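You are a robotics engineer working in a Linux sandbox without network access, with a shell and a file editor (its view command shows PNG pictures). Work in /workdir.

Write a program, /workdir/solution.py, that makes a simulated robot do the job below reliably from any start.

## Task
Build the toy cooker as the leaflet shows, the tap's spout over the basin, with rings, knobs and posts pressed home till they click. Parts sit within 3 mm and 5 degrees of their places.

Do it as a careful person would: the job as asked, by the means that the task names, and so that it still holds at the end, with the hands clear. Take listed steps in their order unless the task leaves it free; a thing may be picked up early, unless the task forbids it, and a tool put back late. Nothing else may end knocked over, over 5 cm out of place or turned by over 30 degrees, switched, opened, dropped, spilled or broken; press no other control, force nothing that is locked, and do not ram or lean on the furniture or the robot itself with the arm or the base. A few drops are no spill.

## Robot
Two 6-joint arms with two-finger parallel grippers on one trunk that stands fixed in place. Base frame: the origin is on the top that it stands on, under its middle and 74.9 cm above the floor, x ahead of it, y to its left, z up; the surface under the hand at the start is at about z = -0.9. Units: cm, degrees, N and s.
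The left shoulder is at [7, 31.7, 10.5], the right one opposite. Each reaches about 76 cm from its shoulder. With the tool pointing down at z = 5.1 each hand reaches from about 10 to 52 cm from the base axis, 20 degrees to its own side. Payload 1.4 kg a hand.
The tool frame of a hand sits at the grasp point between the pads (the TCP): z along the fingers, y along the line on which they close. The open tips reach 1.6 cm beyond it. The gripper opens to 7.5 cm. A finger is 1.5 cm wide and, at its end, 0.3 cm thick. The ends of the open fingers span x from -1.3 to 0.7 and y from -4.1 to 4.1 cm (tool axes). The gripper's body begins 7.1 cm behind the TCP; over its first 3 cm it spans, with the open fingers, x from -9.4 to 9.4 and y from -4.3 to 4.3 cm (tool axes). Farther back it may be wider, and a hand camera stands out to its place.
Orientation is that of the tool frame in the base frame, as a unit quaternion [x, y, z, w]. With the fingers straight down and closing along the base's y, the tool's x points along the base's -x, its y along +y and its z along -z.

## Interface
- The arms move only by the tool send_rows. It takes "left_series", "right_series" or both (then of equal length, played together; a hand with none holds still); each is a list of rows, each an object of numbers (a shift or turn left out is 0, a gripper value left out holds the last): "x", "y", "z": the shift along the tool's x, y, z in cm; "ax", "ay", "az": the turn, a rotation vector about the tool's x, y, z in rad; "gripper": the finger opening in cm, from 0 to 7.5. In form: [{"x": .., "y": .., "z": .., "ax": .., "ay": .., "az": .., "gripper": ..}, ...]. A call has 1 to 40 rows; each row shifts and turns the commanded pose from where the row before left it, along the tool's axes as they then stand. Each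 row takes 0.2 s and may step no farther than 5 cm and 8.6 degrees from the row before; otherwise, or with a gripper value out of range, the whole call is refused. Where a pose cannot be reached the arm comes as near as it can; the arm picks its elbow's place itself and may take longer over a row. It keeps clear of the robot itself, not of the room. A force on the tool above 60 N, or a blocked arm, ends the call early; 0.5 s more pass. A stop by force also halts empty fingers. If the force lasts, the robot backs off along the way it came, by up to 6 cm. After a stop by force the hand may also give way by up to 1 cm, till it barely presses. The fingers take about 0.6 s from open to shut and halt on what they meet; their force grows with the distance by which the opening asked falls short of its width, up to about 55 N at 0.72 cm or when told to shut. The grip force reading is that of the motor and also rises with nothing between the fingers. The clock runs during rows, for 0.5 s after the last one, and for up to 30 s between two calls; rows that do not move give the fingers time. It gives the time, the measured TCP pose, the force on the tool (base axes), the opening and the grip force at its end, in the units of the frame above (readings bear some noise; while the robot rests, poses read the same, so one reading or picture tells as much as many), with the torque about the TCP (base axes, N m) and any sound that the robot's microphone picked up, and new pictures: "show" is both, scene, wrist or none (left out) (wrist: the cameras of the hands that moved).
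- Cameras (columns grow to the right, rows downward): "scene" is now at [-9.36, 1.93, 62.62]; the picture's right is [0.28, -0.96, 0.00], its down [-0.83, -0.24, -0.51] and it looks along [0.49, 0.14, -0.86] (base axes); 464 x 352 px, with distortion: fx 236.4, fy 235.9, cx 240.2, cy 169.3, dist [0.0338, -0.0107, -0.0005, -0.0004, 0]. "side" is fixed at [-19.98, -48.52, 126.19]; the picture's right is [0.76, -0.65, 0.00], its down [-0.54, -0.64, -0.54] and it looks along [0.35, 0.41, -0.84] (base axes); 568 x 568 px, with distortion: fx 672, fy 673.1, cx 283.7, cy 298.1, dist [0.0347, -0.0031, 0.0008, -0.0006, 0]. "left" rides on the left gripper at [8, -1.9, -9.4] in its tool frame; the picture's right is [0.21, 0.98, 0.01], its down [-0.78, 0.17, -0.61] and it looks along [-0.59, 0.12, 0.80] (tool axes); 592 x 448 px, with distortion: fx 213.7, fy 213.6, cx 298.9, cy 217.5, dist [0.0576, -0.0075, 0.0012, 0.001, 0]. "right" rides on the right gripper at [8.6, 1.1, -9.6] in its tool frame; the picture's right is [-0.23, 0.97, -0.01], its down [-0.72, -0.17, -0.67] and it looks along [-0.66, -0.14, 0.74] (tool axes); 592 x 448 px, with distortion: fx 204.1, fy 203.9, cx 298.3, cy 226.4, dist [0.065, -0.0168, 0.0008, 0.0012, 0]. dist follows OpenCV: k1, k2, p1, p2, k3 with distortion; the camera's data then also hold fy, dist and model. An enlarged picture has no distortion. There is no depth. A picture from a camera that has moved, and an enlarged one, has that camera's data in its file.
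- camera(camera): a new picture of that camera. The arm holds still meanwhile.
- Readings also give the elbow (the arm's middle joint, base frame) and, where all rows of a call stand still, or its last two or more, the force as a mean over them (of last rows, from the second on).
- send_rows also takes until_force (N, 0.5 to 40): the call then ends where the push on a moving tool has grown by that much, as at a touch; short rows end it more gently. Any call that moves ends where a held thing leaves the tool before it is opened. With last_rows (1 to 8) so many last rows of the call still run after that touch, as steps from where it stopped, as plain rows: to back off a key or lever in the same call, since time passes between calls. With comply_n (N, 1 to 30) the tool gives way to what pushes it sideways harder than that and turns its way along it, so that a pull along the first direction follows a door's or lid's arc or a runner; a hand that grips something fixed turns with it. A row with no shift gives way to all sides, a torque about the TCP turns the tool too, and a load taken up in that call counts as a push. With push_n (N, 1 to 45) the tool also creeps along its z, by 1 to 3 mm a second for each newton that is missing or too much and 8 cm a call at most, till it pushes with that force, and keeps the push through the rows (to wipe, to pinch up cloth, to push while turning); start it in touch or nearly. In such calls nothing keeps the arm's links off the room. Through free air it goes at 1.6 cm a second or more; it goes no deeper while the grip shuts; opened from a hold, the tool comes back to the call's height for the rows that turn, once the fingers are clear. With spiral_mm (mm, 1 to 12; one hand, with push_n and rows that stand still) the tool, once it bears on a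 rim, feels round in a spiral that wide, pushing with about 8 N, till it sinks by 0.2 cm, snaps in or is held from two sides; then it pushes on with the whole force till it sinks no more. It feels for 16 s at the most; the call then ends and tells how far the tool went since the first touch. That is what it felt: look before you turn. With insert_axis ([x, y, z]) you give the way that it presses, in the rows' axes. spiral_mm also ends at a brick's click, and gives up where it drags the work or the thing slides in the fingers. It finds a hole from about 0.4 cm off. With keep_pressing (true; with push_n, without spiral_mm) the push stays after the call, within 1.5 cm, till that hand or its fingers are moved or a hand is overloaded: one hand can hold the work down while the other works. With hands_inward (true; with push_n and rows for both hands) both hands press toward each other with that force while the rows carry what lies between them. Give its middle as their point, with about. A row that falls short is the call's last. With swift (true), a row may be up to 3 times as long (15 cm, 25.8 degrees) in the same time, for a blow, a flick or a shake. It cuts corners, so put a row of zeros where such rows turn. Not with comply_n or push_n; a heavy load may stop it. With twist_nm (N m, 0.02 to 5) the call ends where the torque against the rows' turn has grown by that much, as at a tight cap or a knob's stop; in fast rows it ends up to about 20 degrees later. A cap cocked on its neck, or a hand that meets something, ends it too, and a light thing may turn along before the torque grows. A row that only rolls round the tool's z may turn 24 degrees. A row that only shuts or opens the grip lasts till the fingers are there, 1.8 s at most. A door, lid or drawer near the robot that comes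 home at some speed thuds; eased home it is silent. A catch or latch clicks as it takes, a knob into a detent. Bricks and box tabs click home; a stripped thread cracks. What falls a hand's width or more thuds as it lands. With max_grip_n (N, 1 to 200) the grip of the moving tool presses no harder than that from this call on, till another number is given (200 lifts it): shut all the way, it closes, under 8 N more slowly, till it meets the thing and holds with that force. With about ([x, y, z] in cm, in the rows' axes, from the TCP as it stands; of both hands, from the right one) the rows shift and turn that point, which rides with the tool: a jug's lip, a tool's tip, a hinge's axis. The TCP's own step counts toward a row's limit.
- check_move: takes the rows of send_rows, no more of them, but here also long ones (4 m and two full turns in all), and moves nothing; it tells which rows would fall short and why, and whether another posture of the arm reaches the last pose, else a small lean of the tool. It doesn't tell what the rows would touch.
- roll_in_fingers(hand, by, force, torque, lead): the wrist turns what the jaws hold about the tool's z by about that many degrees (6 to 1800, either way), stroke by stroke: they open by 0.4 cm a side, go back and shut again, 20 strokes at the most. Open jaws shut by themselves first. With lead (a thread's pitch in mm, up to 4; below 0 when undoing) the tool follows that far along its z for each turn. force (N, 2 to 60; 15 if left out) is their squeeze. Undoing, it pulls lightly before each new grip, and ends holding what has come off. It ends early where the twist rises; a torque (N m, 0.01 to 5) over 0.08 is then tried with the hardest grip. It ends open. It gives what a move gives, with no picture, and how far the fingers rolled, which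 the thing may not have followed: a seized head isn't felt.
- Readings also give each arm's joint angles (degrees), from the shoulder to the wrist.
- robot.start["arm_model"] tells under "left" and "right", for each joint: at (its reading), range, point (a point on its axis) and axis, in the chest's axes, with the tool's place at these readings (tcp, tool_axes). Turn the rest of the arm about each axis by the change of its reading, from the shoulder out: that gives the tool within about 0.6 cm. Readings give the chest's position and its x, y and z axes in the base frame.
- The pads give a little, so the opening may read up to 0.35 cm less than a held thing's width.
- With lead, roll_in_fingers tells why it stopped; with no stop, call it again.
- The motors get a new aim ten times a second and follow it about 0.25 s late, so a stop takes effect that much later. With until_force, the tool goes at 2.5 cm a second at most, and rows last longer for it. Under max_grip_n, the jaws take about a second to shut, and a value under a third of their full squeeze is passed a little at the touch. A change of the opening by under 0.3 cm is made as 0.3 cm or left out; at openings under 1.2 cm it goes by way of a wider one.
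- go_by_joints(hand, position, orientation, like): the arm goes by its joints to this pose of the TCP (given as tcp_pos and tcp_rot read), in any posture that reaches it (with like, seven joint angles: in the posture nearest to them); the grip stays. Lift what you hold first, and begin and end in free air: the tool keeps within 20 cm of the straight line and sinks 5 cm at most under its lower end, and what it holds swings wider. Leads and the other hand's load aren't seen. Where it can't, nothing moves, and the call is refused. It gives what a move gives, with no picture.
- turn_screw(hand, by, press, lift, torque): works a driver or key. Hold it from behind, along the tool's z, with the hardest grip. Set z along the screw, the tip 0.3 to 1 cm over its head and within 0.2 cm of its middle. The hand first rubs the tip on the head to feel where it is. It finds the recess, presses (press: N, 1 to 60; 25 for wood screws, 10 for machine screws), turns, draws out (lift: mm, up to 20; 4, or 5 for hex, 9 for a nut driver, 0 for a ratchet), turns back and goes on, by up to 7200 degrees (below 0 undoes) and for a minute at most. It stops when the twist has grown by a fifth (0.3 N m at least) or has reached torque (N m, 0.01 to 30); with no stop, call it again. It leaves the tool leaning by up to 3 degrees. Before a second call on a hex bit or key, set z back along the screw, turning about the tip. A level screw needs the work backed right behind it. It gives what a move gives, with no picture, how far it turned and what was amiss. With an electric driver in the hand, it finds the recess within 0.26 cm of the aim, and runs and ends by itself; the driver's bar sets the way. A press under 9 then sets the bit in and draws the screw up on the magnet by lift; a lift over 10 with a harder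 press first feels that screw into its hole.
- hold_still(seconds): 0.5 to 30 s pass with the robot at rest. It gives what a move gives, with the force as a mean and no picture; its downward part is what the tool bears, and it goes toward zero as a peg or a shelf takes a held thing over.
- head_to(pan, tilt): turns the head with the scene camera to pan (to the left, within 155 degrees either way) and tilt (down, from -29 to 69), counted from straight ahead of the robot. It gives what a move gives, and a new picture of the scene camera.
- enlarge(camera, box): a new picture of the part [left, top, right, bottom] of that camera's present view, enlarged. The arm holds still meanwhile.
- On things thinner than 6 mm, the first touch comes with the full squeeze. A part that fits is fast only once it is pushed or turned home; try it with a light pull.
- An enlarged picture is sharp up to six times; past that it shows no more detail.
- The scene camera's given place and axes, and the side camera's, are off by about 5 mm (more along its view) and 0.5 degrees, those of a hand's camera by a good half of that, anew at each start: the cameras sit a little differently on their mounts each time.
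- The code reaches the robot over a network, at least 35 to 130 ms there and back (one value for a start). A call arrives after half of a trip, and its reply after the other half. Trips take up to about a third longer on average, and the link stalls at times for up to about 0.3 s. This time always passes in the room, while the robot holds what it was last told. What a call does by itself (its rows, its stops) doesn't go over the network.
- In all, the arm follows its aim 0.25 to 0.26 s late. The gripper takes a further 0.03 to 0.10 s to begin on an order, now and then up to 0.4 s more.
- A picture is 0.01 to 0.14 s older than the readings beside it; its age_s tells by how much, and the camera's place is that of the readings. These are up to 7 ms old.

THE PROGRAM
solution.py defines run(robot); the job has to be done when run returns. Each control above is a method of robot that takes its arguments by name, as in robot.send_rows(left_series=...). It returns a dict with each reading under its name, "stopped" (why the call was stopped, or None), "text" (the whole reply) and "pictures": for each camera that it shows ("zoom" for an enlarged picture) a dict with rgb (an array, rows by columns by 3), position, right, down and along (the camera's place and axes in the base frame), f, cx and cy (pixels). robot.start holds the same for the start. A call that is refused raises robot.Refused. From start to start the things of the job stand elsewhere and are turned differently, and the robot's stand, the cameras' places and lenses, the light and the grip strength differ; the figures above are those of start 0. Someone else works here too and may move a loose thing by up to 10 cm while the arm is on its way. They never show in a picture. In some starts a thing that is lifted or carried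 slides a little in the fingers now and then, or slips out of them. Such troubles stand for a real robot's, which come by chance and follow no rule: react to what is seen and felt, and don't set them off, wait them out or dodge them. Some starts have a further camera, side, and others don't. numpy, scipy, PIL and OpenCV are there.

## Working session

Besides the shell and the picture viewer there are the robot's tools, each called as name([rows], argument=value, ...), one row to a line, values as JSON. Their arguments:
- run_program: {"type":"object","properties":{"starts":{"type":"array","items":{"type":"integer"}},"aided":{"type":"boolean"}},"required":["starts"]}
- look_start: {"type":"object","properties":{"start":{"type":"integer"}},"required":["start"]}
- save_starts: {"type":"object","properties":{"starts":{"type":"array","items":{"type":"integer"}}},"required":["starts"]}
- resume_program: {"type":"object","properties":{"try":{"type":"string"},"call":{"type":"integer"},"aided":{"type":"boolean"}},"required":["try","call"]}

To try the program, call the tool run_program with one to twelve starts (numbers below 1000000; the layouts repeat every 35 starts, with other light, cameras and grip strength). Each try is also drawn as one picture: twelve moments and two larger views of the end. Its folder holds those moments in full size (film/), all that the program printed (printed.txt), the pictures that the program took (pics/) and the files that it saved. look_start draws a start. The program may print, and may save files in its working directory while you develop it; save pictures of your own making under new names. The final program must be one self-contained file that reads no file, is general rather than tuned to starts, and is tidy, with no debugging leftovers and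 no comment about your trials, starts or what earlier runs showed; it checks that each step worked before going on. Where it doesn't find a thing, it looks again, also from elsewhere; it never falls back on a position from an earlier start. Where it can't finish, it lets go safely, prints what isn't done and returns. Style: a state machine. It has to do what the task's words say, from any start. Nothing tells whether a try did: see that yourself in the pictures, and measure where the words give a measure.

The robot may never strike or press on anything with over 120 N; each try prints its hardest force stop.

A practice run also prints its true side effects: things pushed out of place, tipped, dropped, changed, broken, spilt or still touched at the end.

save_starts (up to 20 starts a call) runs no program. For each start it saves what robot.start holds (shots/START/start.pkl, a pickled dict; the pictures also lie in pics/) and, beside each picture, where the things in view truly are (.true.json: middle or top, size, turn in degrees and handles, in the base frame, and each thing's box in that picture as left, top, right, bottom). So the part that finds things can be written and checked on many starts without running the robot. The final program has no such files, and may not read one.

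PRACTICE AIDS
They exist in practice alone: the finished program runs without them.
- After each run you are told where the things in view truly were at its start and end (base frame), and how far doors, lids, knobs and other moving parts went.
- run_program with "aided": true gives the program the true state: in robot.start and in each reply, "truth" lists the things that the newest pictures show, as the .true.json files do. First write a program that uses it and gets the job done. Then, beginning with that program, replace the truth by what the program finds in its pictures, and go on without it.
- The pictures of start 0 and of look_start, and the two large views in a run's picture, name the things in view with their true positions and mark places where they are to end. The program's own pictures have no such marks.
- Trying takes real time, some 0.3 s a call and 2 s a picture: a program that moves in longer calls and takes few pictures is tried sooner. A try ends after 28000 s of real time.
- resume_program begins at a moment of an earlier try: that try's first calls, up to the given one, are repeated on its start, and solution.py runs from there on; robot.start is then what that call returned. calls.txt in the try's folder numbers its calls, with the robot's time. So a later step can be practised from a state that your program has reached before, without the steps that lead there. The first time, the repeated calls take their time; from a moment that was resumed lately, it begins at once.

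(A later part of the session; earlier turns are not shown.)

run_program(starts=[245,246,247,248,249,250,251,252,253,254,255,256], aided=false)

```text
start 245: the program ran to its end; ended at 1358 s after 904 calls; force stops 0; side effects: none; picture: runs/038_start245/film.png
truly, at the start (base frame, cm): toy cooker block middle [41.7, 24.0, 2.8], turned 86.0 degrees; toy sink basin middle [26.8, -19.2, 0.3], turned 91.0 degrees; toy tap middle [21.3, 40.1, -0.1], turned 11.0 degrees; tiled back board middle [42.4, 52.7, 4.7], turned 103.0 degrees; red toy plank middle [50.1, -8.7, -0.1], turned 90.0 degrees; toy hob ring middle [26.7, -9.4, -0.2], turned -127.0 degrees; toy hob ring middle [27.1, -1.8, -0.2], turned 95.0 degrees; red toy knob middle [23.4, 28.2, 0.1], turned -2.0 degrees; red toy knob middle [27.0, 8.3, 0.1], turned 84.0 degrees; blue toy knob middle [12.9, -22.3, 0.1], turned -171.0 degrees; grooved post middle [36.2, 59.6, 6.5], turned 103.0 degrees; grooved post middle [40.0, 43.7, 6.5], turned 103.0 degrees; parts rest middle [40.1, 52.1, 0.2], turned -77.0 degrees; pencil case middle [68.6, -28.1, 2.2], turned -87.0 degrees
truly, at the end (base frame, cm): toy cooker block middle [41.0, 19.9, 2.8], turned 112.0 degrees; toy sink basin middle [39.0, 26.3, 4.9], turned 157.0 degrees; toy tap middle [36.1, 25.2, 6.9], turned 113.0 degrees; tiled back board middle [34.8, 17.3, 10.3], turned -68.0 degrees; red toy plank middle [34.9, 17.4, 16.2], turned 112.0 degrees; toy hob ring middle [43.9, 12.0, 6.1], turned -89.0 degrees; toy hob ring middle [41.4, 18.0, 6.1], turned 116.0 degrees; red toy knob middle [47.0, 20.3, 6.3], turned 171.0 degrees; red toy knob middle [49.5, 14.3, 6.3], turned 121.0 degrees; blue toy knob middle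 [43.8, 28.3, 6.3], turned 16.0 degrees; grooved post middle [39.2, 6.9, 10.1], turned -68.0 degrees; grooved post middle [30.5, 27.9, 10.1], turned 112.0 degrees
The cooker is built.

start 246: the program ran to its end; ended at 1754 s after 1165 calls; force stops 0; side effects: none; picture: runs/038_start246/film.png
truly, at the start (base frame, cm): toy cooker block middle [33.9, 31.9, 3.7], turned -81.0 degrees; toy sink basin middle [24.0, 1.6, 0.9], turned -149.0 degrees; toy tap middle [56.8, 11.4, 0.4], turned 66.0 degrees; tiled back board middle [67.5, 39.2, 5.7], turned 3.0 degrees; red toy plank middle [25.3, -10.6, 0.4], turned 35.0 degrees; toy hob ring middle [5.7, 15.0, 0.3], turned 80.0 degrees; toy hob ring middle [39.8, 8.3, 0.3], turned -36.0 degrees; red toy knob middle [11.1, 19.5, 0.6], turned -32.0 degrees; red toy knob middle [15.5, 15.0, 0.6], turned 177.0 degrees; blue toy knob middle [12.3, 7.6, 0.6], turned -139.0 degrees; grooved post middle [76.4, 44.7, 7.8], turned 3.0 degrees; grooved post middle [58.2, 43.7, 7.8], turned -180.0 degrees; leaflet middle [49.4, -16.4, 12.3], turned -157.0 degrees; pencil case middle [15.3, -41.7, 2.7], turned -160.0 degrees; parts rest middle [67.4, 41.8, 0.7], turned -177.0 degrees
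truly, at the end (base frame, cm): toy cooker block middle [33.6, 32.2, 3.7], turned -153.0 degrees; toy sink basin middle [26.5, 29.4, 6.0], turned -92.0 degrees; toy tap middle [28.1, 26.4, 8.2], turned -153.0 degrees; tiled back board middle [36.9, 25.6, 12.1], turned 27.0 degrees; red toy plank middle [36.9, 25.6, 18.6], turned -153.0 degrees; toy hob ring middle [35.6, 32.9, 7.3], turned 91.0 degrees; toy hob ring middle [42.1, 36.2, 7.3], turned 5.0 degrees; red toy knob middle [32.6, 38.9, 7.6], turned 84.0 degrees; red toy knob middle [39.1, 42.2, 7.6], turned -126.0 degrees; blue toy knob middle [24.0, 34.6, 7.6], turned 8.0 degrees; grooved post middle [25.6, 19.9, 11.8], turned 26.0 degrees; grooved post middle [48.2, 31.3, 11.8], turned -153.0 degrees
The cooker is built.

start 247: the program ran to its end; ended at 1488 s after 990 calls; force stops 0; side effects: none; picture: runs/038_start247/film.png
truly, at the start (base frame, cm): toy cooker block middle [42.2, 6.3, 3.5], turned -76.0 degrees; toy sink basin middle [40.1, -36.0, 1.1], turned 39.0 degrees; toy tap middle [14.7, 36.1, 0.7], turned 101.0 degrees; tiled back board middle [30.0, 33.6, 5.3], turned 74.0 degrees; red toy plank middle [49.8, -22.1, 0.7], turned -86.0 degrees; toy hob ring middle [41.5, -22.6, 0.6], turned 105.0 degrees; toy hob ring middle [24.2, -17.2, 0.6], turned -149.0 degrees; red toy knob middle [12.0, 1.6, 0.9], turned 132.0 degrees; red toy knob middle [30.4, -8.9, 0.9], turned 39.0 degrees; blue toy knob middle [33.8, -26.1, 0.9], turned 50.0 degrees; grooved post middle [28.2, 42.4, 7.1], turned 74.0 degrees; grooved post middle [23.7, 27.2, 7.1], turned 74.0 degrees; parts rest middle [27.9, 34.2, 0.9], turned -106.0 degrees; leaflet middle [62.5, 16.6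, 13.7], turned -76.0 degrees; ball of twine middle [56.8, 66.2, 3.4], turned -40.0 degrees; pencil case middle [80.9, -40.8, 3.1], turned -71.0 degrees
truly, at the end (base frame, cm): toy cooker block middle [33.8, 6.1, 3.5], turned -106.0 degrees; toy sink basin middle [31.5, 0.1, 5.5], turned 68.0 degrees; toy tap middle [34.3, -0.8, 7.5], turned -107.0 degrees; tiled back board middle [40.0, 4.3, 10.8], turned 74.0 degrees; red toy plank middle [40.0, 4.3, 16.5], turned -106.0 degrees; toy hob ring middle [34.6, 7.8, 6.7], turned 149.0 degrees; toy hob ring middle [36.4, 13.9, 6.7], turned -109.0 degrees; red toy knob middle [30.7, 15.6, 6.9], turned 176.0 degrees; red toy knob middle [28.9, 9.5, 6.9], turned 35.0 degrees; blue toy knob middle [26.6, 1.4, 6.9], turned 34.0 degrees; grooved post middle [36.9, -6.2, 10.6], turned 74.0 degrees; grooved post middle [43.0, 14.9, 10.6], turned 74.0 degrees
The cooker is built.

start 248: the program ran to its end; ended at 1046 s after 746 calls; force stops 0; side effects: none; picture: runs/038_start248/film.png
truly, at the start (base frame, cm): toy cooker block middle [30.8, -3.1, 3.3], turned 3.0 degrees; toy sink basin middle [16.0, -48.4, 0.8], turned 16.0 degrees; toy tap middle [28.0, 17.3, 0.4], turned 6.0 degrees; tiled back board middle [45.1, 25.8, 5.3], turned 114.0 degrees; red toy plank middle [54.1, -43.4, 0.3], turned 146.0 degrees; toy hob ring middle [45.1, -21.0, 0.3], turned -19.0 degrees; toy hob ring middle [22.2, -39.2, 0.3], turned 148.0 degrees; red toy knob middle [35.5, -23.9, 0.5], turned -23.0 degrees; red toy knob middle [51.6, -19.2, 0.5], turned 157.0 degrees; blue toy knob middle [31.3, -34.6, 0.5], turned -85.0 degrees; grooved post middle [37.5, 31.6, 7.2], turned 114.0 degrees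; grooved post middle [44.4, 16.2, 7.2], turned -71.0 degrees; parts rest middle [43.0, 24.8, 0.6], turned -66.0 degrees; ball of twine middle [58.6, 56.9, 3.3], turned -39.0 degrees; leaflet middle [67.9, 0.1, 12.3], turned -79.0 degrees; pencil case middle [73.1, -55.9, 2.5], turned -104.0 degrees
truly, at the end (base frame, cm): toy cooker block middle [30.8, -3.1, 3.3], turned 3.0 degrees; toy sink basin middle [37.8, -3.3, 5.5], turned 110.0 degrees; toy tap middle [37.6, -0.2, 7.6], turned 3.0 degrees; tiled back board middle [30.5, 3.7, 11.2], turned -177.0 degrees; red toy plank middle [30.5, 3.7, 17.2], turned -177.0 degrees; toy hob ring middle [28.8, -2.9, 6.7], turned -31.0 degrees; toy hob ring middle [22.0, -3.3, 6.7], turned -119.0 degrees; red toy knob middle [22.4, -9.6, 7.0], turned 41.0 degrees; red toy knob middle [29.1, -9.2, 7.0], turned 175.0 degrees; blue toy knob middle [38.1, -8.7, 7.0], turned 23.0 degrees; grooved post middle [18.7, 3.1, 10.9], turned 4.0 degrees; grooved post middle [42.2, 4.4, 10.9], turned 3.0 degrees
The cooker is built.

start 249: the program ran to its end; ended at 2276 s after 1697 calls; force stops 0; side effects: none; picture: runs/038_start249/film.png
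truly, at the start (base frame, cm): toy cooker block middle [30.9, 18.7, 3.6], turned -84.0 degrees; toy sink basin middle [49.9, 4.7, 1.1], turned -120.0 degrees; toy tap middle [51.6, 34.1, 0.6], turned -37.0 degrees; tiled back board middle [35.4, 46.9, 5.6], turned 58.0 degrees; red toy plank middle [53.2, -21.5, 0.6], turned 3.0 degrees; toy hob ring middle [26.9, -12.5, 0.5], turned -28.0 degrees; toy hob ring middle [43.5, -2.7, 0.5], turned 92.0 degrees; red toy knob middle [8.1, -2.5, 0.8], turned 35.0 degrees; red toy knob middle [50.9, 24.0, 0.8], turned 31.0 degrees; blue toy knob middle [25.1, -18.4, 0.8], turned -171.0 degrees; grooved post middle [35.9, 56.6, 7.6], turned 58.0 degrees; grooved post middle [27.0, 42.1, 7.6], turned 58.0 degrees; parts rest middle [33.3, 48.2, 0.9], turned -122.0 degrees; leaflet middle [67.5, 16.6, 12.7], turned -98.0 degrees; pencil case middle [68.6, -38.7, 2.6], turned -95.0 degrees
truly, at the end (base frame, cm): toy cooker block middle [30.7, 14.7, 3.6], turned -9.0 degrees; toy sink basin middle [37.5, 13.1, 5.8], turned -144.0 degrees; toy tap middle [38.0, 16.2, 7.9], turned -9.0 degrees; tiled back board middle [34.7, 47.1, 5.6], turned 58.0 degrees; red toy plank middle [53.2, -21.5, 0.6], turned 3.0 degrees; toy hob ring middle [28.7, 15.4, 7.1], turned -8.0 degrees; toy hob ring middle [22.0, 16.5, 7.1], turned 128.0 degrees; red toy knob middle [21.0, 10.2, 7.3], turned -35.0 degrees; red toy knob middle [27.7, 9.1, 7.3], turned -23.0 degrees; blue toy knob middle [36.7, 7.7, 7.3], turned -165.0 degrees; grooved post middle [43.5, 19.7, 11.3], turned -9.0 degrees; grooved post middle [20.1, 23.5, 11.3], turned -10.0 degrees
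place: the board does not go in
place: the board does not go in
place: the board does not go in
place: out of the left arm's reach
place: out of the left arm's reach
place: out of the left arm's reach
place: out of the left arm's reach
place: out of the left arm's reach
Not put in: board, plank

start 250: the program ran to its end; ended at 1204 s after 825 calls; force stops 0; side effects: none; picture: runs/038_start250/film.png
truly, at the start (base frame, cm): toy cooker block middle [20.3, -5.2, 3.3], turned -89.0 degrees; toy sink basin middle [11.9, -42.9, 1.0], turned 26.0 degrees; toy tap middle [40.6, 10.9, 0.6], turned -129.0 degrees; tiled back board middle [32.9, 30.7, 5.2], turned 100.0 degrees; red toy plank middle [49.7, -39.2, 0.5], turned 79.0 degrees; toy hob ring middle [29.8, -34.3, 0.5], turned 163.0 degrees; toy hob ring middle [45.4, -6.4, 0.5], turned -173.0 degrees; red toy knob middle [24.7, -41.4, 0.7], turned 74.0 degrees; red toy knob middle [24.5, -23.9, 0.7], turned 58.0 degrees; blue toy knob middle [39.4, -8.1, 0.7], turned 7.0 degrees; grooved post middle [27.4, 37.8, 7.0], turned 100.0 degrees; grooved post middle [30.0, 22.2, 7.0], turned 100.0 degrees; parts rest middle [30.7, 30.3, 0.8], turned -80.0 degrees; leaflet middle [61.7, 3.3, 13.8], turned -78.0 degrees; pencil case middle [68.6, -51.2, 3.0], turned -146.0 degrees; ball of twine middle [64.8, 58.5, 3.2], turned -24.0 degrees
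truly, at the end (base frame, cm): toy cooker block middle [20.3, -5.2, 3.3], turned -89.0 degrees; toy sink basin middle [19.8, -11.7, 5.3], turned 117.0 degrees; toy tap middle [22.7, -11.6, 7.3], turned -89.0 degrees; tiled back board middle [26.7, -5.0, 10.6], turned 91.0 degrees; red toy plank middle [26.7, -5.1, 16.3], turned -89.0 degrees; toy hob ring middle [20.4, 3.0, 6.5], turned -106.0 degrees; toy hob ring middle [20.5, -3.3, 6.5], turned -142.0 degrees; red toy knob middle [14.7, -3.4, 6.7], turned -135.0 degrees; red toy knob middle [14.6, 2.9, 6.7], turned 164.0 degrees; blue toy knob middle [14.8, -11.7, 6.7], turned -23.0 degrees; grooved post middle [26.5, 5.9, 10.4], turned 90.0 degrees; grooved post middle [26.8, -16.0, 10.4], turned 91.0 degrees
The cooker is built.

start 251: the program ran to its end; ended at 1533 s after 1001 calls; force stops 0; side effects: none; picture: runs/038_start251/film.png
truly, at the start (base frame, cm): toy cooker block middle [27.4, -5.1, 3.3], turned -102.0 degrees; toy sink basin middle [31.5, -30.6, 0.6], turned -109.0 degrees; toy tap middle [38.6, 13.5, 0.2], turned -35.0 degrees; tiled back board middle [44.6, 28.2, 5.3], turned 62.0 degrees; red toy plank middle [43.6, -26.4, 0.1], turned -104.0 degrees; toy hob ring middle [17.2, -35.0, 0.1], turned -42.0 degrees; toy hob ring middle [15.2, -46.3, 0.1], turned 125.0 degrees; red toy knob middle [-3.4, -18.9, 0.3], turned -82.0 degrees; red toy knob middle [42.7, 6.4, 0.3], turned -148.0 degrees; blue toy knob middle [9.8, -9.9, 0.3], turned -4.0 degrees; grooved post middle [44.1, 38.4, 7.3], turned 62.0 degrees; grooved post middle [35.8, 22.9, 7.3], turned 62.0 degrees; parts rest middle [42.0, 29.6, 0.4], turned -118.0 degrees; leaflet middle [61.6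, -16.6, 11.7], turned -96.0 degrees; ball of twine middle [70.5, 40.7, 2.8], turned -92.0 degrees; pencil case middle [50.0, -66.3, 2.4], turned -133.0 degrees
truly, at the end (base frame, cm): toy cooker block middle [27.4, -5.1, 3.3], turned -102.0 degrees; toy sink basin middle [25.3, -12.1, 5.5], turned -83.0 degrees; toy tap middle [28.5, -12.7, 7.7], turned -102.0 degrees; tiled back board middle [34.4, -6.5, 11.4], turned 78.0 degrees; red toy plank middle [34.4, -6.4, 17.7], turned -102.0 degrees; toy hob ring middle [28.1, -3.1, 6.8], turned -9.0 degrees; toy hob ring middle [29.5, 3.8, 6.8], turned -66.0 degrees; red toy knob middle [21.7, -1.8, 7.1], turned -95.0 degrees; red toy knob middle [23.1, 5.1, 7.1], turned -144.0 degrees; blue toy knob middle [19.8, -10.9, 7.1], turned 44.0 degrees; grooved post middle [36.9, 5.5, 11.2], turned 78.0 degrees; grooved post middle [31.9, -18.5, 11.2], turned 78.0 degrees
The cooker is built.

start 252: the program ran to its end; ended at 1210 s after 817 calls; force stops 0; side effects: none; picture: runs/038_start252/film.png
truly, at the start (base frame, cm): toy cooker block middle [35.9, 22.0, 3.8], turned -101.0 degrees; toy sink basin middle [52.2, 23.1, 1.3], turned 49.0 degrees; toy tap middle [23.8, 44.1, 0.8], turned 79.0 degrees; tiled back board middle [49.2, 48.0, 5.7], turned -111.0 degrees; red toy plank middle [37.3, -8.8, 0.8], turned -2.0 degrees; toy hob ring middle [9.4, -14.3, 0.7], turned -133.0 degrees; toy hob ring middle [28.9, -28.0, 0.7], turned -94.0 degrees; red toy knob middle [24.0, 4.7, 1.0], turned -64.0 degrees; red toy knob middle [20.8, -3.0, 1.0], turned -64.0 degrees; blue toy knob middle [17.1, 14.0, 1.0], turned 153.0 degrees; grooved post middle [48.0, 57.4, 7.6], turned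 -111.0 degrees; grooved post middle [42.0, 41.9, 7.6], turned -111.0 degrees; pencil case middle [58.0, -40.2, 2.8], turned -115.0 degrees; parts rest middle [47.0, 48.9, 1.1], turned -111.0 degrees
truly, at the end (base frame, cm): toy cooker block middle [31.6, 21.8, 3.8], turned -43.0 degrees; toy sink basin middle [36.2, 16.7, 5.9], turned 36.0 degrees; toy tap middle [38.4, 18.9, 7.9], turned -43.0 degrees; tiled back board middle [36.2, 26.7, 11.5], turned 137.0 degrees; red toy plank middle [36.2, 26.7, 17.4], turned -43.0 degrees; toy hob ring middle [30.3, 23.3, 7.1], turned -55.0 degrees; toy hob ring middle [25.5, 27.9, 7.1], turned 27.0 degrees; red toy knob middle [21.3, 23.4, 7.4], turned -47.0 degrees; red toy knob middle [26.1, 18.8, 7.4], turned -77.0 degrees; blue toy knob middle [32.6, 12.8, 7.4], turned 111.0 degrees; grooved post middle [27.7, 34.6, 11.2], turned 137.0 degrees; grooved post middle [44.7, 18.9, 11.2], turned 137.0 degrees
The cooker is built.

start 253: the program ran to its end; ended at 999 s after 705 calls; force stops 0; side effects: none; picture: runs/038_start253/film.png
truly, at the start (base frame, cm): toy cooker block middle [28.2, 15.3, 3.4], turned 89.0 degrees; toy sink basin middle [30.9, -31.1, 0.8], turned -21.0 degrees; toy tap middle [40.1, 43.9, 0.8], turned 72.0 degrees; tiled back board middle [29.2, 44.5, 5.4], turned 54.0 degrees; red toy plank middle [52.6, -27.8, 0.3], turned -73.0 degrees; toy hob ring middle [34.8, -4.1, 0.3], turned -134.0 degrees; toy hob ring middle [46.0, -3.8, 0.3], turned -152.0 degrees; red toy knob middle [27.1, -4.2, 0.5], turned 125.0 degrees; red toy knob middle [46.9, 6.4, 0.5], turned -12.0 degrees; blue toy knob middle [18.1, -17.8, 0.5], turned -58.0 degrees; grooved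 post middle [30.4, 54.2, 7.4], turned 54.0 degrees; grooved post middle [20.4, 40.2, 7.4], turned 54.0 degrees; parts rest middle [27.2, 45.9, 0.6], turned -126.0 degrees; pencil case middle [69.1, -43.3, 2.5], turned -138.0 degrees
truly, at the end (base frame, cm): toy cooker block middle [28.2, 15.3, 3.4], turned 89.0 degrees; toy sink basin middle [29.0, 22.4, 5.6], turned 70.0 degrees; toy tap middle [25.8, 22.4, 7.7], turned 89.0 degrees; tiled back board middle [21.2, 15.4, 11.4], turned -91.0 degrees; red toy plank middle [21.2, 15.4, 17.6], turned 89.0 degrees; toy hob ring middle [27.9, 13.2, 6.9], turned -151.0 degrees; toy hob ring middle [27.7, 6.3, 6.9], turned -109.0 degrees; red toy knob middle [34.3, 13.1, 7.1], turned 154.0 degrees; red toy knob middle [34.1, 6.2, 7.1], turned -31.0 degrees; blue toy knob middle [34.5, 22.2, 7.1], turned 0.0 degrees; grooved post middle [21.5, 27.4, 11.1], turned 89.0 degrees; grooved post middle [20.9, 3.5, 11.1], turned -91.0 degrees
The cooker is built.

start 254: the program ran to its end; ended at 1181 s after 808 calls; force stops 0; side effects: none; picture: runs/038_start254/film.png
truly, at the start (base frame, cm): toy cooker block middle [30.2, 18.5, 3.0], turned -101.0 degrees; toy sink basin middle [30.7, -3.2, 0.5], turned -131.0 degrees; toy tap middle [41.0, 38.7, 0.1], turned 154.0 degrees; tiled back board middle [30.6, 52.0, 4.9], turned 87.0 degrees; red toy plank middle [38.2, -16.1, 0.1], turned 96.0 degrees; toy hob ring middle [8.0, -7.9, 0.0], turned 59.0 degrees; toy hob ring middle [21.6, -10.0, 0.0], turned -177.0 degrees; red toy knob middle [10.8, 6.1, 0.3], turned 168.0 degrees; red toy knob middle [16.8, -30.7, 0.3], turned -46.0 degrees; blue toy knob middle [17.0, 3.6, 0.3],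 turned -42.0 degrees; grooved post middle [26.6, 60.4, 6.7], turned 87.0 degrees; grooved post middle [25.8, 44.1, 6.7], turned 87.0 degrees; pencil case middle [58.1, -36.4, 2.4], turned -111.0 degrees; parts rest middle [28.3, 52.1, 0.4], turned -93.0 degrees; leaflet middle [61.9, 7.5, 12.7], turned -95.0 degrees
truly, at the end (base frame, cm): toy cooker block middle [29.9, 18.8, 3.0], turned -26.0 degrees; toy sink basin middle [35.6, 15.3, 5.1], turned -112.0 degrees; toy tap middle [37.0, 18.0, 7.1], turned -27.0 degrees; tiled back board middle [32.8, 24.7, 10.5], turned -26.0 degrees; red toy plank middle [32.8, 24.7, 16.4], turned 154.0 degrees; toy hob ring middle [22.4, 22.8, 6.3], turned 123.0 degrees; toy hob ring middle [28.3, 19.9, 6.3], turned -129.0 degrees; red toy knob middle [19.8, 17.3, 6.5], turned -158.0 degrees; red toy knob middle [25.6, 14.5, 6.5], turned -57.0 degrees; blue toy knob middle [33.3, 10.6, 6.5], turned -69.0 degrees; grooved post middle [42.9, 19.7, 10.3], turned -27.0 degrees; grooved post middle [22.7, 29.7, 10.3], turned -27.0 degrees
The cooker is built.

start 255: the program ran to its end; ended at 1343 s after 864 calls; force stops 0; side effects: none; picture: runs/038_start255/film.png
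truly, at the start (base frame, cm): toy cooker block middle [35.4, 11.5, 3.3], turned -26.0 degrees; toy sink basin middle [38.9, -6.7, 0.6], turned 175.0 degrees; toy tap middle [25.9, 38.7, 0.1], turned 62.0 degrees; tiled back board middle [54.7, 36.6, 5.3], turned -107.0 degrees; red toy plank middle [44.5, -20.3, 0.0], turned -97.0 degrees; toy hob ring middle [30.2, -22.3, 0.0], turned 87.0 degrees; toy hob ring middle [6.4, -13.7, 0.0], turned 98.0 degrees; red toy knob middle [53.5, -15.7, 0.3], turned -34.0 degrees; red toy knob middle [22.0, -25.2, 0.3], turned 179.0 degrees; blue toy knob middle [13.6, -24.6, 0.3], turned 9.0 degrees; grooved post middle [52.6, 46.6, 7.4], turned -107.0 degrees; grooved post middle [47.5, 29.4, 7.4], turned -107.0 degrees; parts rest middle [52.3, 37.4, 0.4], turned -107.0 degrees; pencil case middle [61.2, -49.9, 2.1], turned -113.0 degrees; leaflet middle [65.6, 8.4, 12.0], turned -104.0 degrees
truly, at the end (base frame, cm): toy cooker block middle [34.9, 11.5, 3.3], turned 5.0 degrees; toy sink basin middle [42.3, 11.5, 5.5], turned -165.0 degrees; toy tap middle [42.1, 14.9, 7.8], turned 5.0 degrees; tiled back board middle [34.3, 18.8, 11.6], turned -175.0 degrees; red toy plank middle [34.3, 18.8, 18.0], turned 5.0 degrees; toy hob ring middle [25.6, 11.1, 6.9], turned 137.0 degrees; toy hob ring middle [32.8, 11.7, 6.9], turned -153.0 degrees; red toy knob middle [33.3, 5.0, 7.1], turned 47.0 degrees; red toy knob middle [26.2, 4.4, 7.1], turned -102.0 degrees; blue toy knob middle [42.8, 5.8, 7.1], turned -61.0 degrees; grooved post middle [21.9, 17.8, 11.3], turned -176.0 degrees; grooved post middle [46.7, 19.8, 11.3], turned -175.0 degrees
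The cooker is built.

start 256: the program ran to its end; ended at 1639 s after 1081 calls; force stops 0; side effects: none; picture: runs/038_start256/film.png
truly, at the start (base frame, cm): toy cooker block middle [29.1, 19.7, 3.3], turned -169.0 degrees; toy sink basin middle [25.5, -32.5, 0.6], turned -17.0 degrees; toy tap middle [22.9, 63.5, 0.1], turned -58.0 degrees; tiled back board middle [23.3, 44.4, 5.3], turned 102.0 degrees; red toy plank middle [23.5, -9.9, 0.1], turned 98.0 degrees; toy hob ring middle [36.4, -12.1, 0.0], turned 57.0 degrees; toy hob ring middle [43.6, -26.7, 0.0], turned -14.0 degrees; red toy knob middle [6.3, -7.6, 0.3], turned -172.0 degrees; red toy knob middle [17.4, -18.6, 0.3], turned -8.0 degrees; blue toy knob middle [42.1, -0.6, 0.3], turned 160.0 degrees; grooved post middle [16.9, 52.1, 7.3], turned 102.0 degrees; grooved post middle [20.4, 34.8, 7.3], turned 102.0 degrees; leaflet middle [57.2, 17.2, 12.1], turned -81.0 degrees; parts rest middle [20.9, 43.9, 0.4], turned -78.0 degrees; pencil case middle [67.6, -37.9, 2.5], turned -126.0 degrees
truly, at the end (base frame, cm): toy cooker block middle [29.1, 19.7, 3.3], turned -169.0 degrees; toy sink basin middle [21.8, 18.8, 5.5], turned 69.0 degrees; toy tap middle [22.5, 15.6, 7.7], turned -169.0 degrees; tiled back board middle [30.5, 12.6, 11.5], turned 11.0 degrees; red toy plank middle [30.5, 12.6, 17.8], turned -169.0 degrees; toy hob ring middle [38.2, 21.1, 6.8], turned 98.0 degrees; toy hob ring middle [31.2, 19.8, 6.8], turned 43.0 degrees; red toy knob middle [30.0, 26.2, 7.1], turned 139.0 degrees; red toy knob middle [36.9, 27.6, 7.1], turned -11.0 degrees; blue toy knob middle [20.8, 24.4, 7.1], turned 127.0 degrees; grooved post middle [42.6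, 15.0, 11.2], turned 11.0 degrees; grooved post middle [18.5, 10.2, 11.2], turned 11.0 degrees
place: out of the right arm's reach
place: out of the right arm's reach
take: the tap is not where it was
take: the tap is not where it was
The cooker is built.
```

```bash
cd /workdir; sed -n '/CHOSE post/,$p' runs/038_start249/notes.txt | grep -v "review\|confirm\|  lower\|  push" | awk '/enter/{e=$0; n++; next} {if(n) print "   (" n ") " e; n=0; print}' | cut -c1-175 | head -110
```

```text
[574 130] CHOSE post 1.3 left 7 home tilt 18
[574 130] == TAKE
[580 131] locate post q 0.77 c 1.00 [ 0.02 -0.05 -0.05 -0.06  0.05  0.05] ['0.63', '0.72', '0.77']
[587 132] locate post q 0.78 c 0.99 [ 0.   -0.   -0.02 -0.01 -0.03 -0.09] ['0.62', '0.36', '0.78']
[589 132] at grasp [ 0.01  0.    0.06 -0.05  0.23  0.06]
[590 132] width 1.7 1.81 [-0.04 -0.02  0.14 -0.15  0.2  -0.06]
[595 132] rest stays 0.63 205 [ 0.    0.02 -0.03  0.01 -0.02  0.03]
[595 132] == PLACE
[599 133] measure q 0.90 0.79 n 250 399 blk [ 0.08 -0.03  0.02 -0.04 -0.01  0.05] part [ 0.   -0.02  0.06  0.22  0.09  0.29]
[603 135] measure q 0.77 0.80 n 246 402 blk [-0.05 -0.05 -0.    0.01 -0.04 -0.06] part [-0.01  0.02  0.02  0.06  0.13  0.19]
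   (12) [615 135]   enter [ 0.01  0.02 -0.52  0.05 -0.08  0.03] 0.09 [0.2 0.2 1. ]
[621 135] HEARD snap
[625 135] == CHECK
[628 136] measure q 0.73 0.75 n 282 455 blk [ 0.    0.05 -0.   -0.05  0.03  0.  ] part [-0.04  0.05  0.02  0.03  0.05 -0.18]
[628 136] SEATED post 0.05 0.03 0.2 True
[628 136] == SURVEY
[632 137] == REVIEW
[633 137] == ARRANGE
[633 137] == CHOOSE
[633 137] CHOSE post 1.0 left 6 home tilt 18
[633 137] == TAKE
[638 138] locate post q 0.80 c 1.00 [-0.05 -0.03  0.05 -0.01  0.06  0.05] ['0.80', '0.76']
[644 138] locate post q 0.79 c 0.99 [ 0.01 -0.    0.01 -0.02 -0.    0.04] ['0.79', '0.74']
[648 138] at grasp [ 0.07  0.01  0.13 -0.02  0.12  0.1 ]
[649 138] width 1.7 1.81 [ 0.08  0.03  0.08 -0.12  0.33  0.17]
[653 139] rest stays 0.82 174 [-0.05  0.11 -0.03  0.02 -0.01  0.1 ]
[653 139] == PLACE
[658 140] measure q 0.92 0.84 n 143 457 blk [ 0.02  0.03 -0.01  0.01 -0.01 -0.11] part [-0.07  0.01  0.04  0.03  0.19 -0.24]
[662 141] measure q 0.86 0.85 n 130 471 blk [ 0.03 -0.02  0.03 -0.01 -0.    0.19] part [ 0.   -0.01  0.01 -0.06 -0.01  0.19]
   (9) [671 141]   enter [-0.06 -0.05 -0.49  0.05  0.11  0.02] -0.10 [ 1.8 -0.5  1. ]
[681 141] HEARD snap
[685 142] == CHECK
[688 143] measure q 0.82 0.82 n 137 480 blk [-0.03 -0.02  0.02 -0.    0.    0.03] part [-0.1  -0.04  0.03  0.07 -0.2   0.46]
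[688 143] SEATED post 0.04 0.01 0.5 True
[688 143] == SURVEY
[692 143] == REVIEW
[693 143] == ARRANGE
[693 143] == CHOOSE
[693 143] CHOSE board 1.0 left 120 home tilt 34
[693 143] == TAKE
[698 144] locate board q 0.88 c 0.65 [ 0.03 -0.12  0.03 -0.03 -0.02 -0.19] ['0.88']
[704 144] locate board q 0.87 c 0.44 [ 0.01  0.04 -0.01 -0.02 -0.03 -0.02] ['0.87']
[708 144] at grasp [-0.02  0.06  0.07 -0.15  0.07 -0.25]
[709 144] width 0.55 0.60 [-0.04  0.04  0.08 -0.16  0.08 -0.32]
[713 145] rest stays 0.85 263 [-0.07  0.04  0.02  0.01 -0.03  0.16]
[713 145] == PLACE
[718 145] measure q 0.65 0.70 n 197 250 blk [ 0.14 -0.09 -0.    0.01  0.07  0.46] part [-0.16 -0.01  0.09  0.01 -0.11 -0.25]
[722 146] measure q 0.72 0.75 n 190 254 blk [-0.03  0.09 -0.02  0.03  0.05 -0.14] part [-0.04 -0.03  0.    0.14 -0.07  0.07]
   (19) [741 146]   enter [ 0.04 -0.04 -0.05 -0.28 -0.73 -0.19] 0.69 [-0.9  0.6  3.1]
[742 146]   urge 1.0 2.6 N [-0.06  0.04  0.73] [-2.   0.4  0.7]
[743 146]   urge 1.6 4.2 N [-0.05  0.02  0.78] [ 0.  -0.2  3.5]
[744 146]   urge 2.2 5.9 N [-0.    0.04  0.81] [-2.8 -0.1  0.8]
[745 146]   urge 2.8 7.6 N [-0.03  0.08  0.76] [-1.1  0.   4.7]
[756 147] measure q 0.72 0.69 n 233 384 blk [-0.09  0.03  0.09  0.07 -0.04  0.37] part [ 0.01  0.02  0.   -0.06 -0.78 -0.03]
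   (19) [775 148]   enter [ 0.1  -0.01 -0.1  -0.19 -0.47  0.17] 0.55 [-3.1  1.   0.8]
[776 148]   urge 1.0 2.8 N [ 0.04 -0.03  0.61] [-1.4 -0.1  2.9]
[777 148]   urge 1.6 4.5 N [ 0.04 -0.01  0.6 ] [-1.4  0.1  1.7]
[778 148]   urge 2.2 6.2 N [-0.09 -0.02  0.34] [-0.6 -0.2  1.6]
[779 148]   urge 2.8 8.1 N [ 0.13 -0.16 -0.2 ] [3.  0.2 6.4]
[790 148] measure q 0.70 0.71 n 250 380 blk [-0.1  -0.08 -0.06  0.   -0.04 -0.44] part [-0.48  0.05 -0.36  1.75 11.77 -0.06]
[799 149] measure q 0.74 0.69 n 223 383 blk [ 0.09  0.01  0.01  0.02 -0.11 -0.07] part [ 0.02  0.03  0.08 -0.14  0.07 -0.05]
   (18) [817 150]   enter [ 0.12 -0.06 -0.09 -0.12 -0.49 -0.09] 0.60 [-0.9  0.7  3.6]
[818 150]   urge 1.0 1.9 N [ 0.09 -0.08  0.49] [ 0.4 -0.1  3.8]
[819 150]   urge 1.6 3.1 N [ 0.18 -0.05  0.36] [-1.3 -0.2  1.9]
[820 150]   urge 2.2 4.4 N [ 0.31 -0.12  0.15] [ 1.1 -1.1  4.3]
[830 150] measure q 0.75 0.67 n 246 380 blk [ 0.03  0.01 -0.01  0.02 -0.06 -0.01] part [-0.04  0.02 -0.05  0.24  1.56  0.04]
   (20) [850 151]   enter [ 0.12  0.04 -0.07 -0.06 -0.74  0.17] 0.65 [-0.1  0.9  4. ]
[851 151]   urge 1.0 1.8 N [0.1  0.02 0.6 ] [-1.5 -0.2  1.3]
[852 151]   urge 1.6 3.0 N [0.19 0.   0.42] [ 0.3 -0.8  4.2]
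[853 151]   urge 2.2 4.2 N [ 0.29 -0.08  0.24] [0.3 2.8 4. ]
[854 151]   urge 2.8 5.5 N [ 0.4  -0.15  0.01] [-0.1 -0.5  5.6]
[864 151] measure q 0.79 0.68 n 242 397 blk [-0.06 -0.02 -0.03 -0.05  0.01 -0.09] part [-0.13 -0.01 -0.1   0.33  2.24  0.11]
   (20) [884 152]   enter [ 0.14 -0.02 -0.04 -0.07 -0.86 -0.05] 0.67 [-2.6  0.6 -0.2]
[885 152]   urge 1.0 1.7 N [ 0.03 -0.02  0.66] [-0.5 -0.5  2. ]
[886 152]   urge 1.6 2.7 N [0.04 0.02 0.69] [-0.8 -0.2  3.5]
[887 152]   urge 2.2 3.8 N [0.03 0.02 0.67] [-1.5 -0.1  2.9]
[888 152]   urge 2.8 4.8 N [ 0.03 -0.01  0.66] [-1.3  0.2  4.4]
[898 153] measure q 0.78 0.69 n 243 379 blk [-0.01  0.01  0.   -0.05 -0.01 -0.  ] part [-0.03 -0.02  0.01  0.12  0.33 -0.09]
   (18) [916 153]   enter [ 0.23 -0.1  -0.01 -0.2  -0.92 -0.15] 0.67 [-3.1  0.1  2.6]
[917 153]   urge 1.0 1.7 N [ 0.11 -0.06  0.67] [-3.5  0.2  1.5]
[918 153]   urge 1.6 2.7 N [ 0.11 -0.09  0.68] [-2.7  0.9  4.1]
[919 153]   urge 2.2 3.7 N [ 0.11 -0.1   0.65] [-2.6  0.1  4.3]
[920 153]   urge 2.8 4.8 N [ 0.17 -0.12  0.51] [-2.2  0.5  3.3]
[930 154] measure q 0.80 0.68 n 245 378 blk [ 0.07  0.07  0.01 -0.04 -0.02  0.01] part [-0.02  0.02 -0.01  0.02  0.58 -0.02]
   (20) [950 154]   enter [ 0.14 -0.09  0.02 -0.1  -0.83 -0.25] 0.51 [-1.4  0.7  6. ]
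[951 154]   urge 1.0 1.7 N [ 0.05 -0.08  0.46] [ 0.8 -0.2  5.2]
[952 154]   urge 1.6 2.7 N [ 0.09 -0.12  0.35] [1.9 0.8 6.3]
[953 154]   urge 2.2 3.8 N [ 0.18 -0.18  0.18] [ 0.  -0.5  4.1]
[954 154]   urge 2.8 4.9 N [ 0.34 -0.23 -0.11] [2.8 0.  4.5]
[959 154] TROUBLE the board does not go in
[959 154] == RECOVER
[970 154] == SURVEY
[975 154] == REVIEW
[975 154] == ARRANGE
[975 154] == CHOOSE
[975 154] == PLACE
[980 155] measure q 0.78 0.73 n 194 245 blk [ 0.02  0.01  0.05 -0.01 -0.03  0.07] part [-0.15  0.03 -0.08  0.48  2.64  0.06]
[985 156] measure q 0.76 0.72 n 243 258 blk [-0.05 -0.02 -0.03 -0.01  0.   -0.04] part [ 0.03  0.02 -0.01 -0.11  0.13 -0.01]
   (20) [1005 156]   enter [ 0.08 -0.02  0.12 -0.06 -0.93 -0.07] 0.82 [-0.5  0.7  3.3]
[1006 156]   urge 1.0 1.6 N [-0.07  0.02  0.72] [-0.2 -1.   0.6]
[1007 156]   urge 1.6 2.6 N [-0.2   0.02  0.63] [ 1.3 -0.1  0.6]
[1008 156]   urge 2.2 3.6 N [-0.25 -0.02  0.49] [ 1.  -0.9  1.9]
[1009 156]   urge 2.8 4.6 N [-0.22 -0.07  0.4 ] [2.  0.2 3.7]
[1020 157] measure q 0.78 0.74 n 307 397 blk [ 0.   -0.03 -0.01 -0.01 -0.   -0.12] part [-0.01 -0.    0.05  0.02 -0.01  0.02]
   (18) [1038 157]   enter [ 0.14 -0.05  0.01 -0.12 -0.59 -0.08] 0.71 [-1.4  0.8  4.5]
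[1039 157]   urge 1.0 1.6 N [ 0.07 -0.09  0.72] [-2.   1.1  2.2]
[1040 157]   urge 1.6 2.6 N [ 0.11 -0.09  0.68] [-1.7  1.8  1.5]
[1041 157]   urge 2.2 3.6 N [ 0.08 -0.06  0.32] [0.7 0.2 4.5]
[1042 157]   urge 2.8 4.7 N [ 0.24 -0.18  0.02] [ 0.8 -1.2  6.7]
[1052 158] measure q 0.78 0.75 n 319 395 blk [-0.02 -0.   -0.01  0.03 -0.03  0.03] part [-0.09 -0.   -0.07  0.33  2.27 -0.09]
```

```bash
cd /workdir && d=runs/038_start249/ov; ls $d | awk -F_ '$1>=715 && $1<=800' | tr '\n' ' '; ./mm 3 620 $d/720_measure1_0.jpg $d/720_measure1_1.jpg $d/720_measure1_2.jpg $d/753_measure1_3.jpg $d/753_measure1_2.jpg $d/787_measure4_3.jpg
```

```text
716_measure1_0.jpg 716_measure1_1.jpg 716_measure1_2.jpg 720_measure1_0.jpg 720_measure1_1.jpg 720_measure1_2.jpg 753_measure1_0.jpg 753_measure1_1.jpg 753_measure1_2.jpg 753_measure1_3.jpg 786_measure1_0.jpg 786_measure1_1.jpg 786_measure1_2.jpg 786_measure1_3.jpg 796_measure1_0.jpg 796_measure1_1.jpg 796_measure1_2.jpg 796_measure1_3.jpg [ WARN:0@0.029] global loadsave.cpp:275 findDecoder imread_('runs/038_start249/ov/787_measure4_3.jpg'): can't open/read file: check file path/integrity
Traceback (most recent call last):
  File "/workdir/./mm", line 6, in <module>
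    I=[cv2.resize(i,None,fx=k,fy=k,interpolation=cv2.INTER_AREA if k<1 else cv2.INTER_CUBIC) for i in I for k in [min(w/i.shape[1],.76*w/i.shape[0])]]
                                                                                                                        ^^^^^^^
AttributeError: 'NoneType' object has no attribute 'shape'
```

View /workdir/v/a.png

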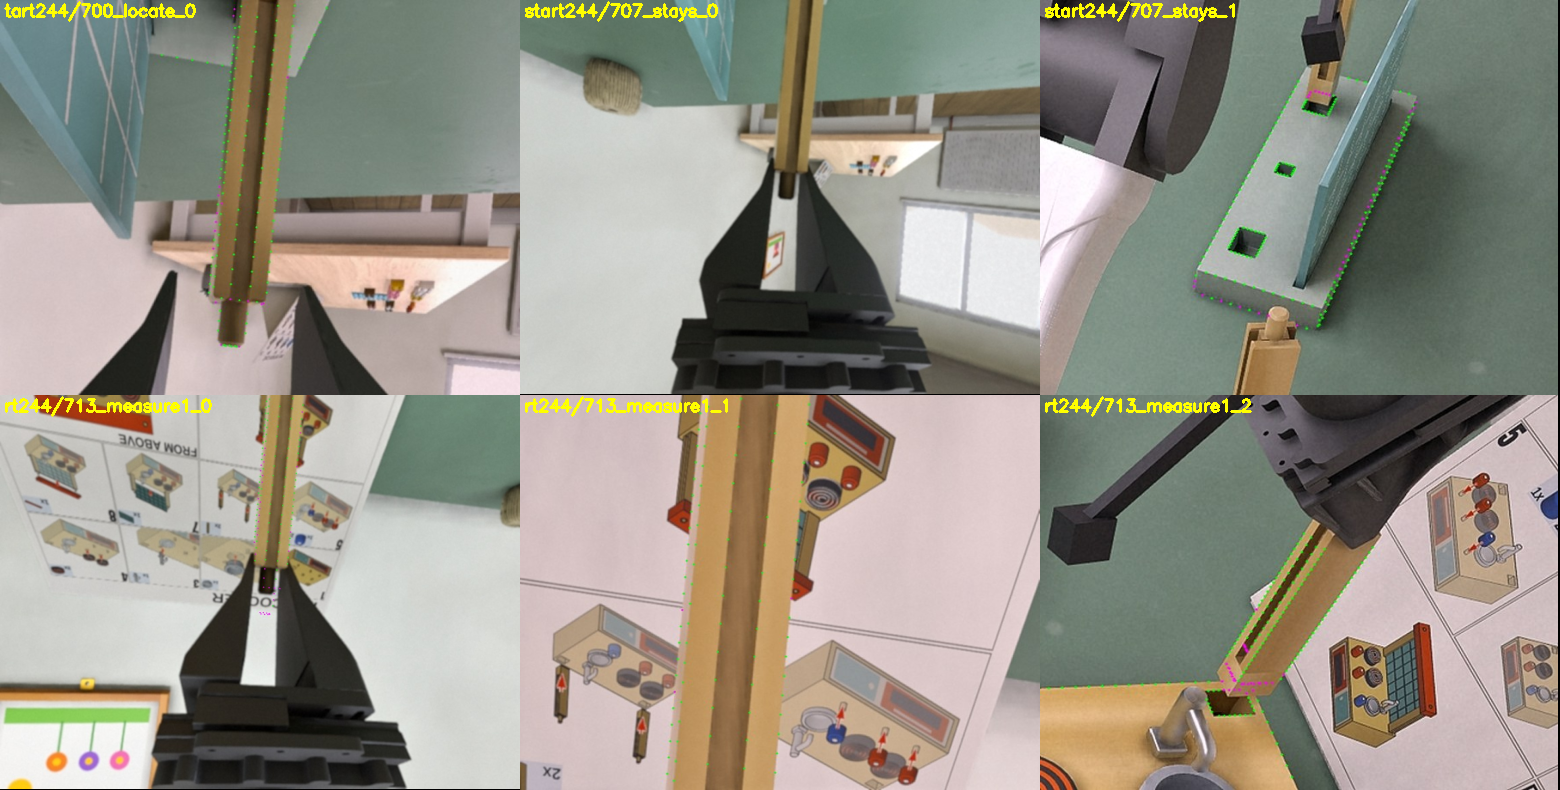

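```bash
cd /workdir && d=runs/038_start249/ov; ./mm 2 800 $d/753_measure1_0.jpg $d/753_measure1_1.jpg $d/753_measure1_2.jpg $d/753_measure1_3.jpg
```

```text
(no output)
```

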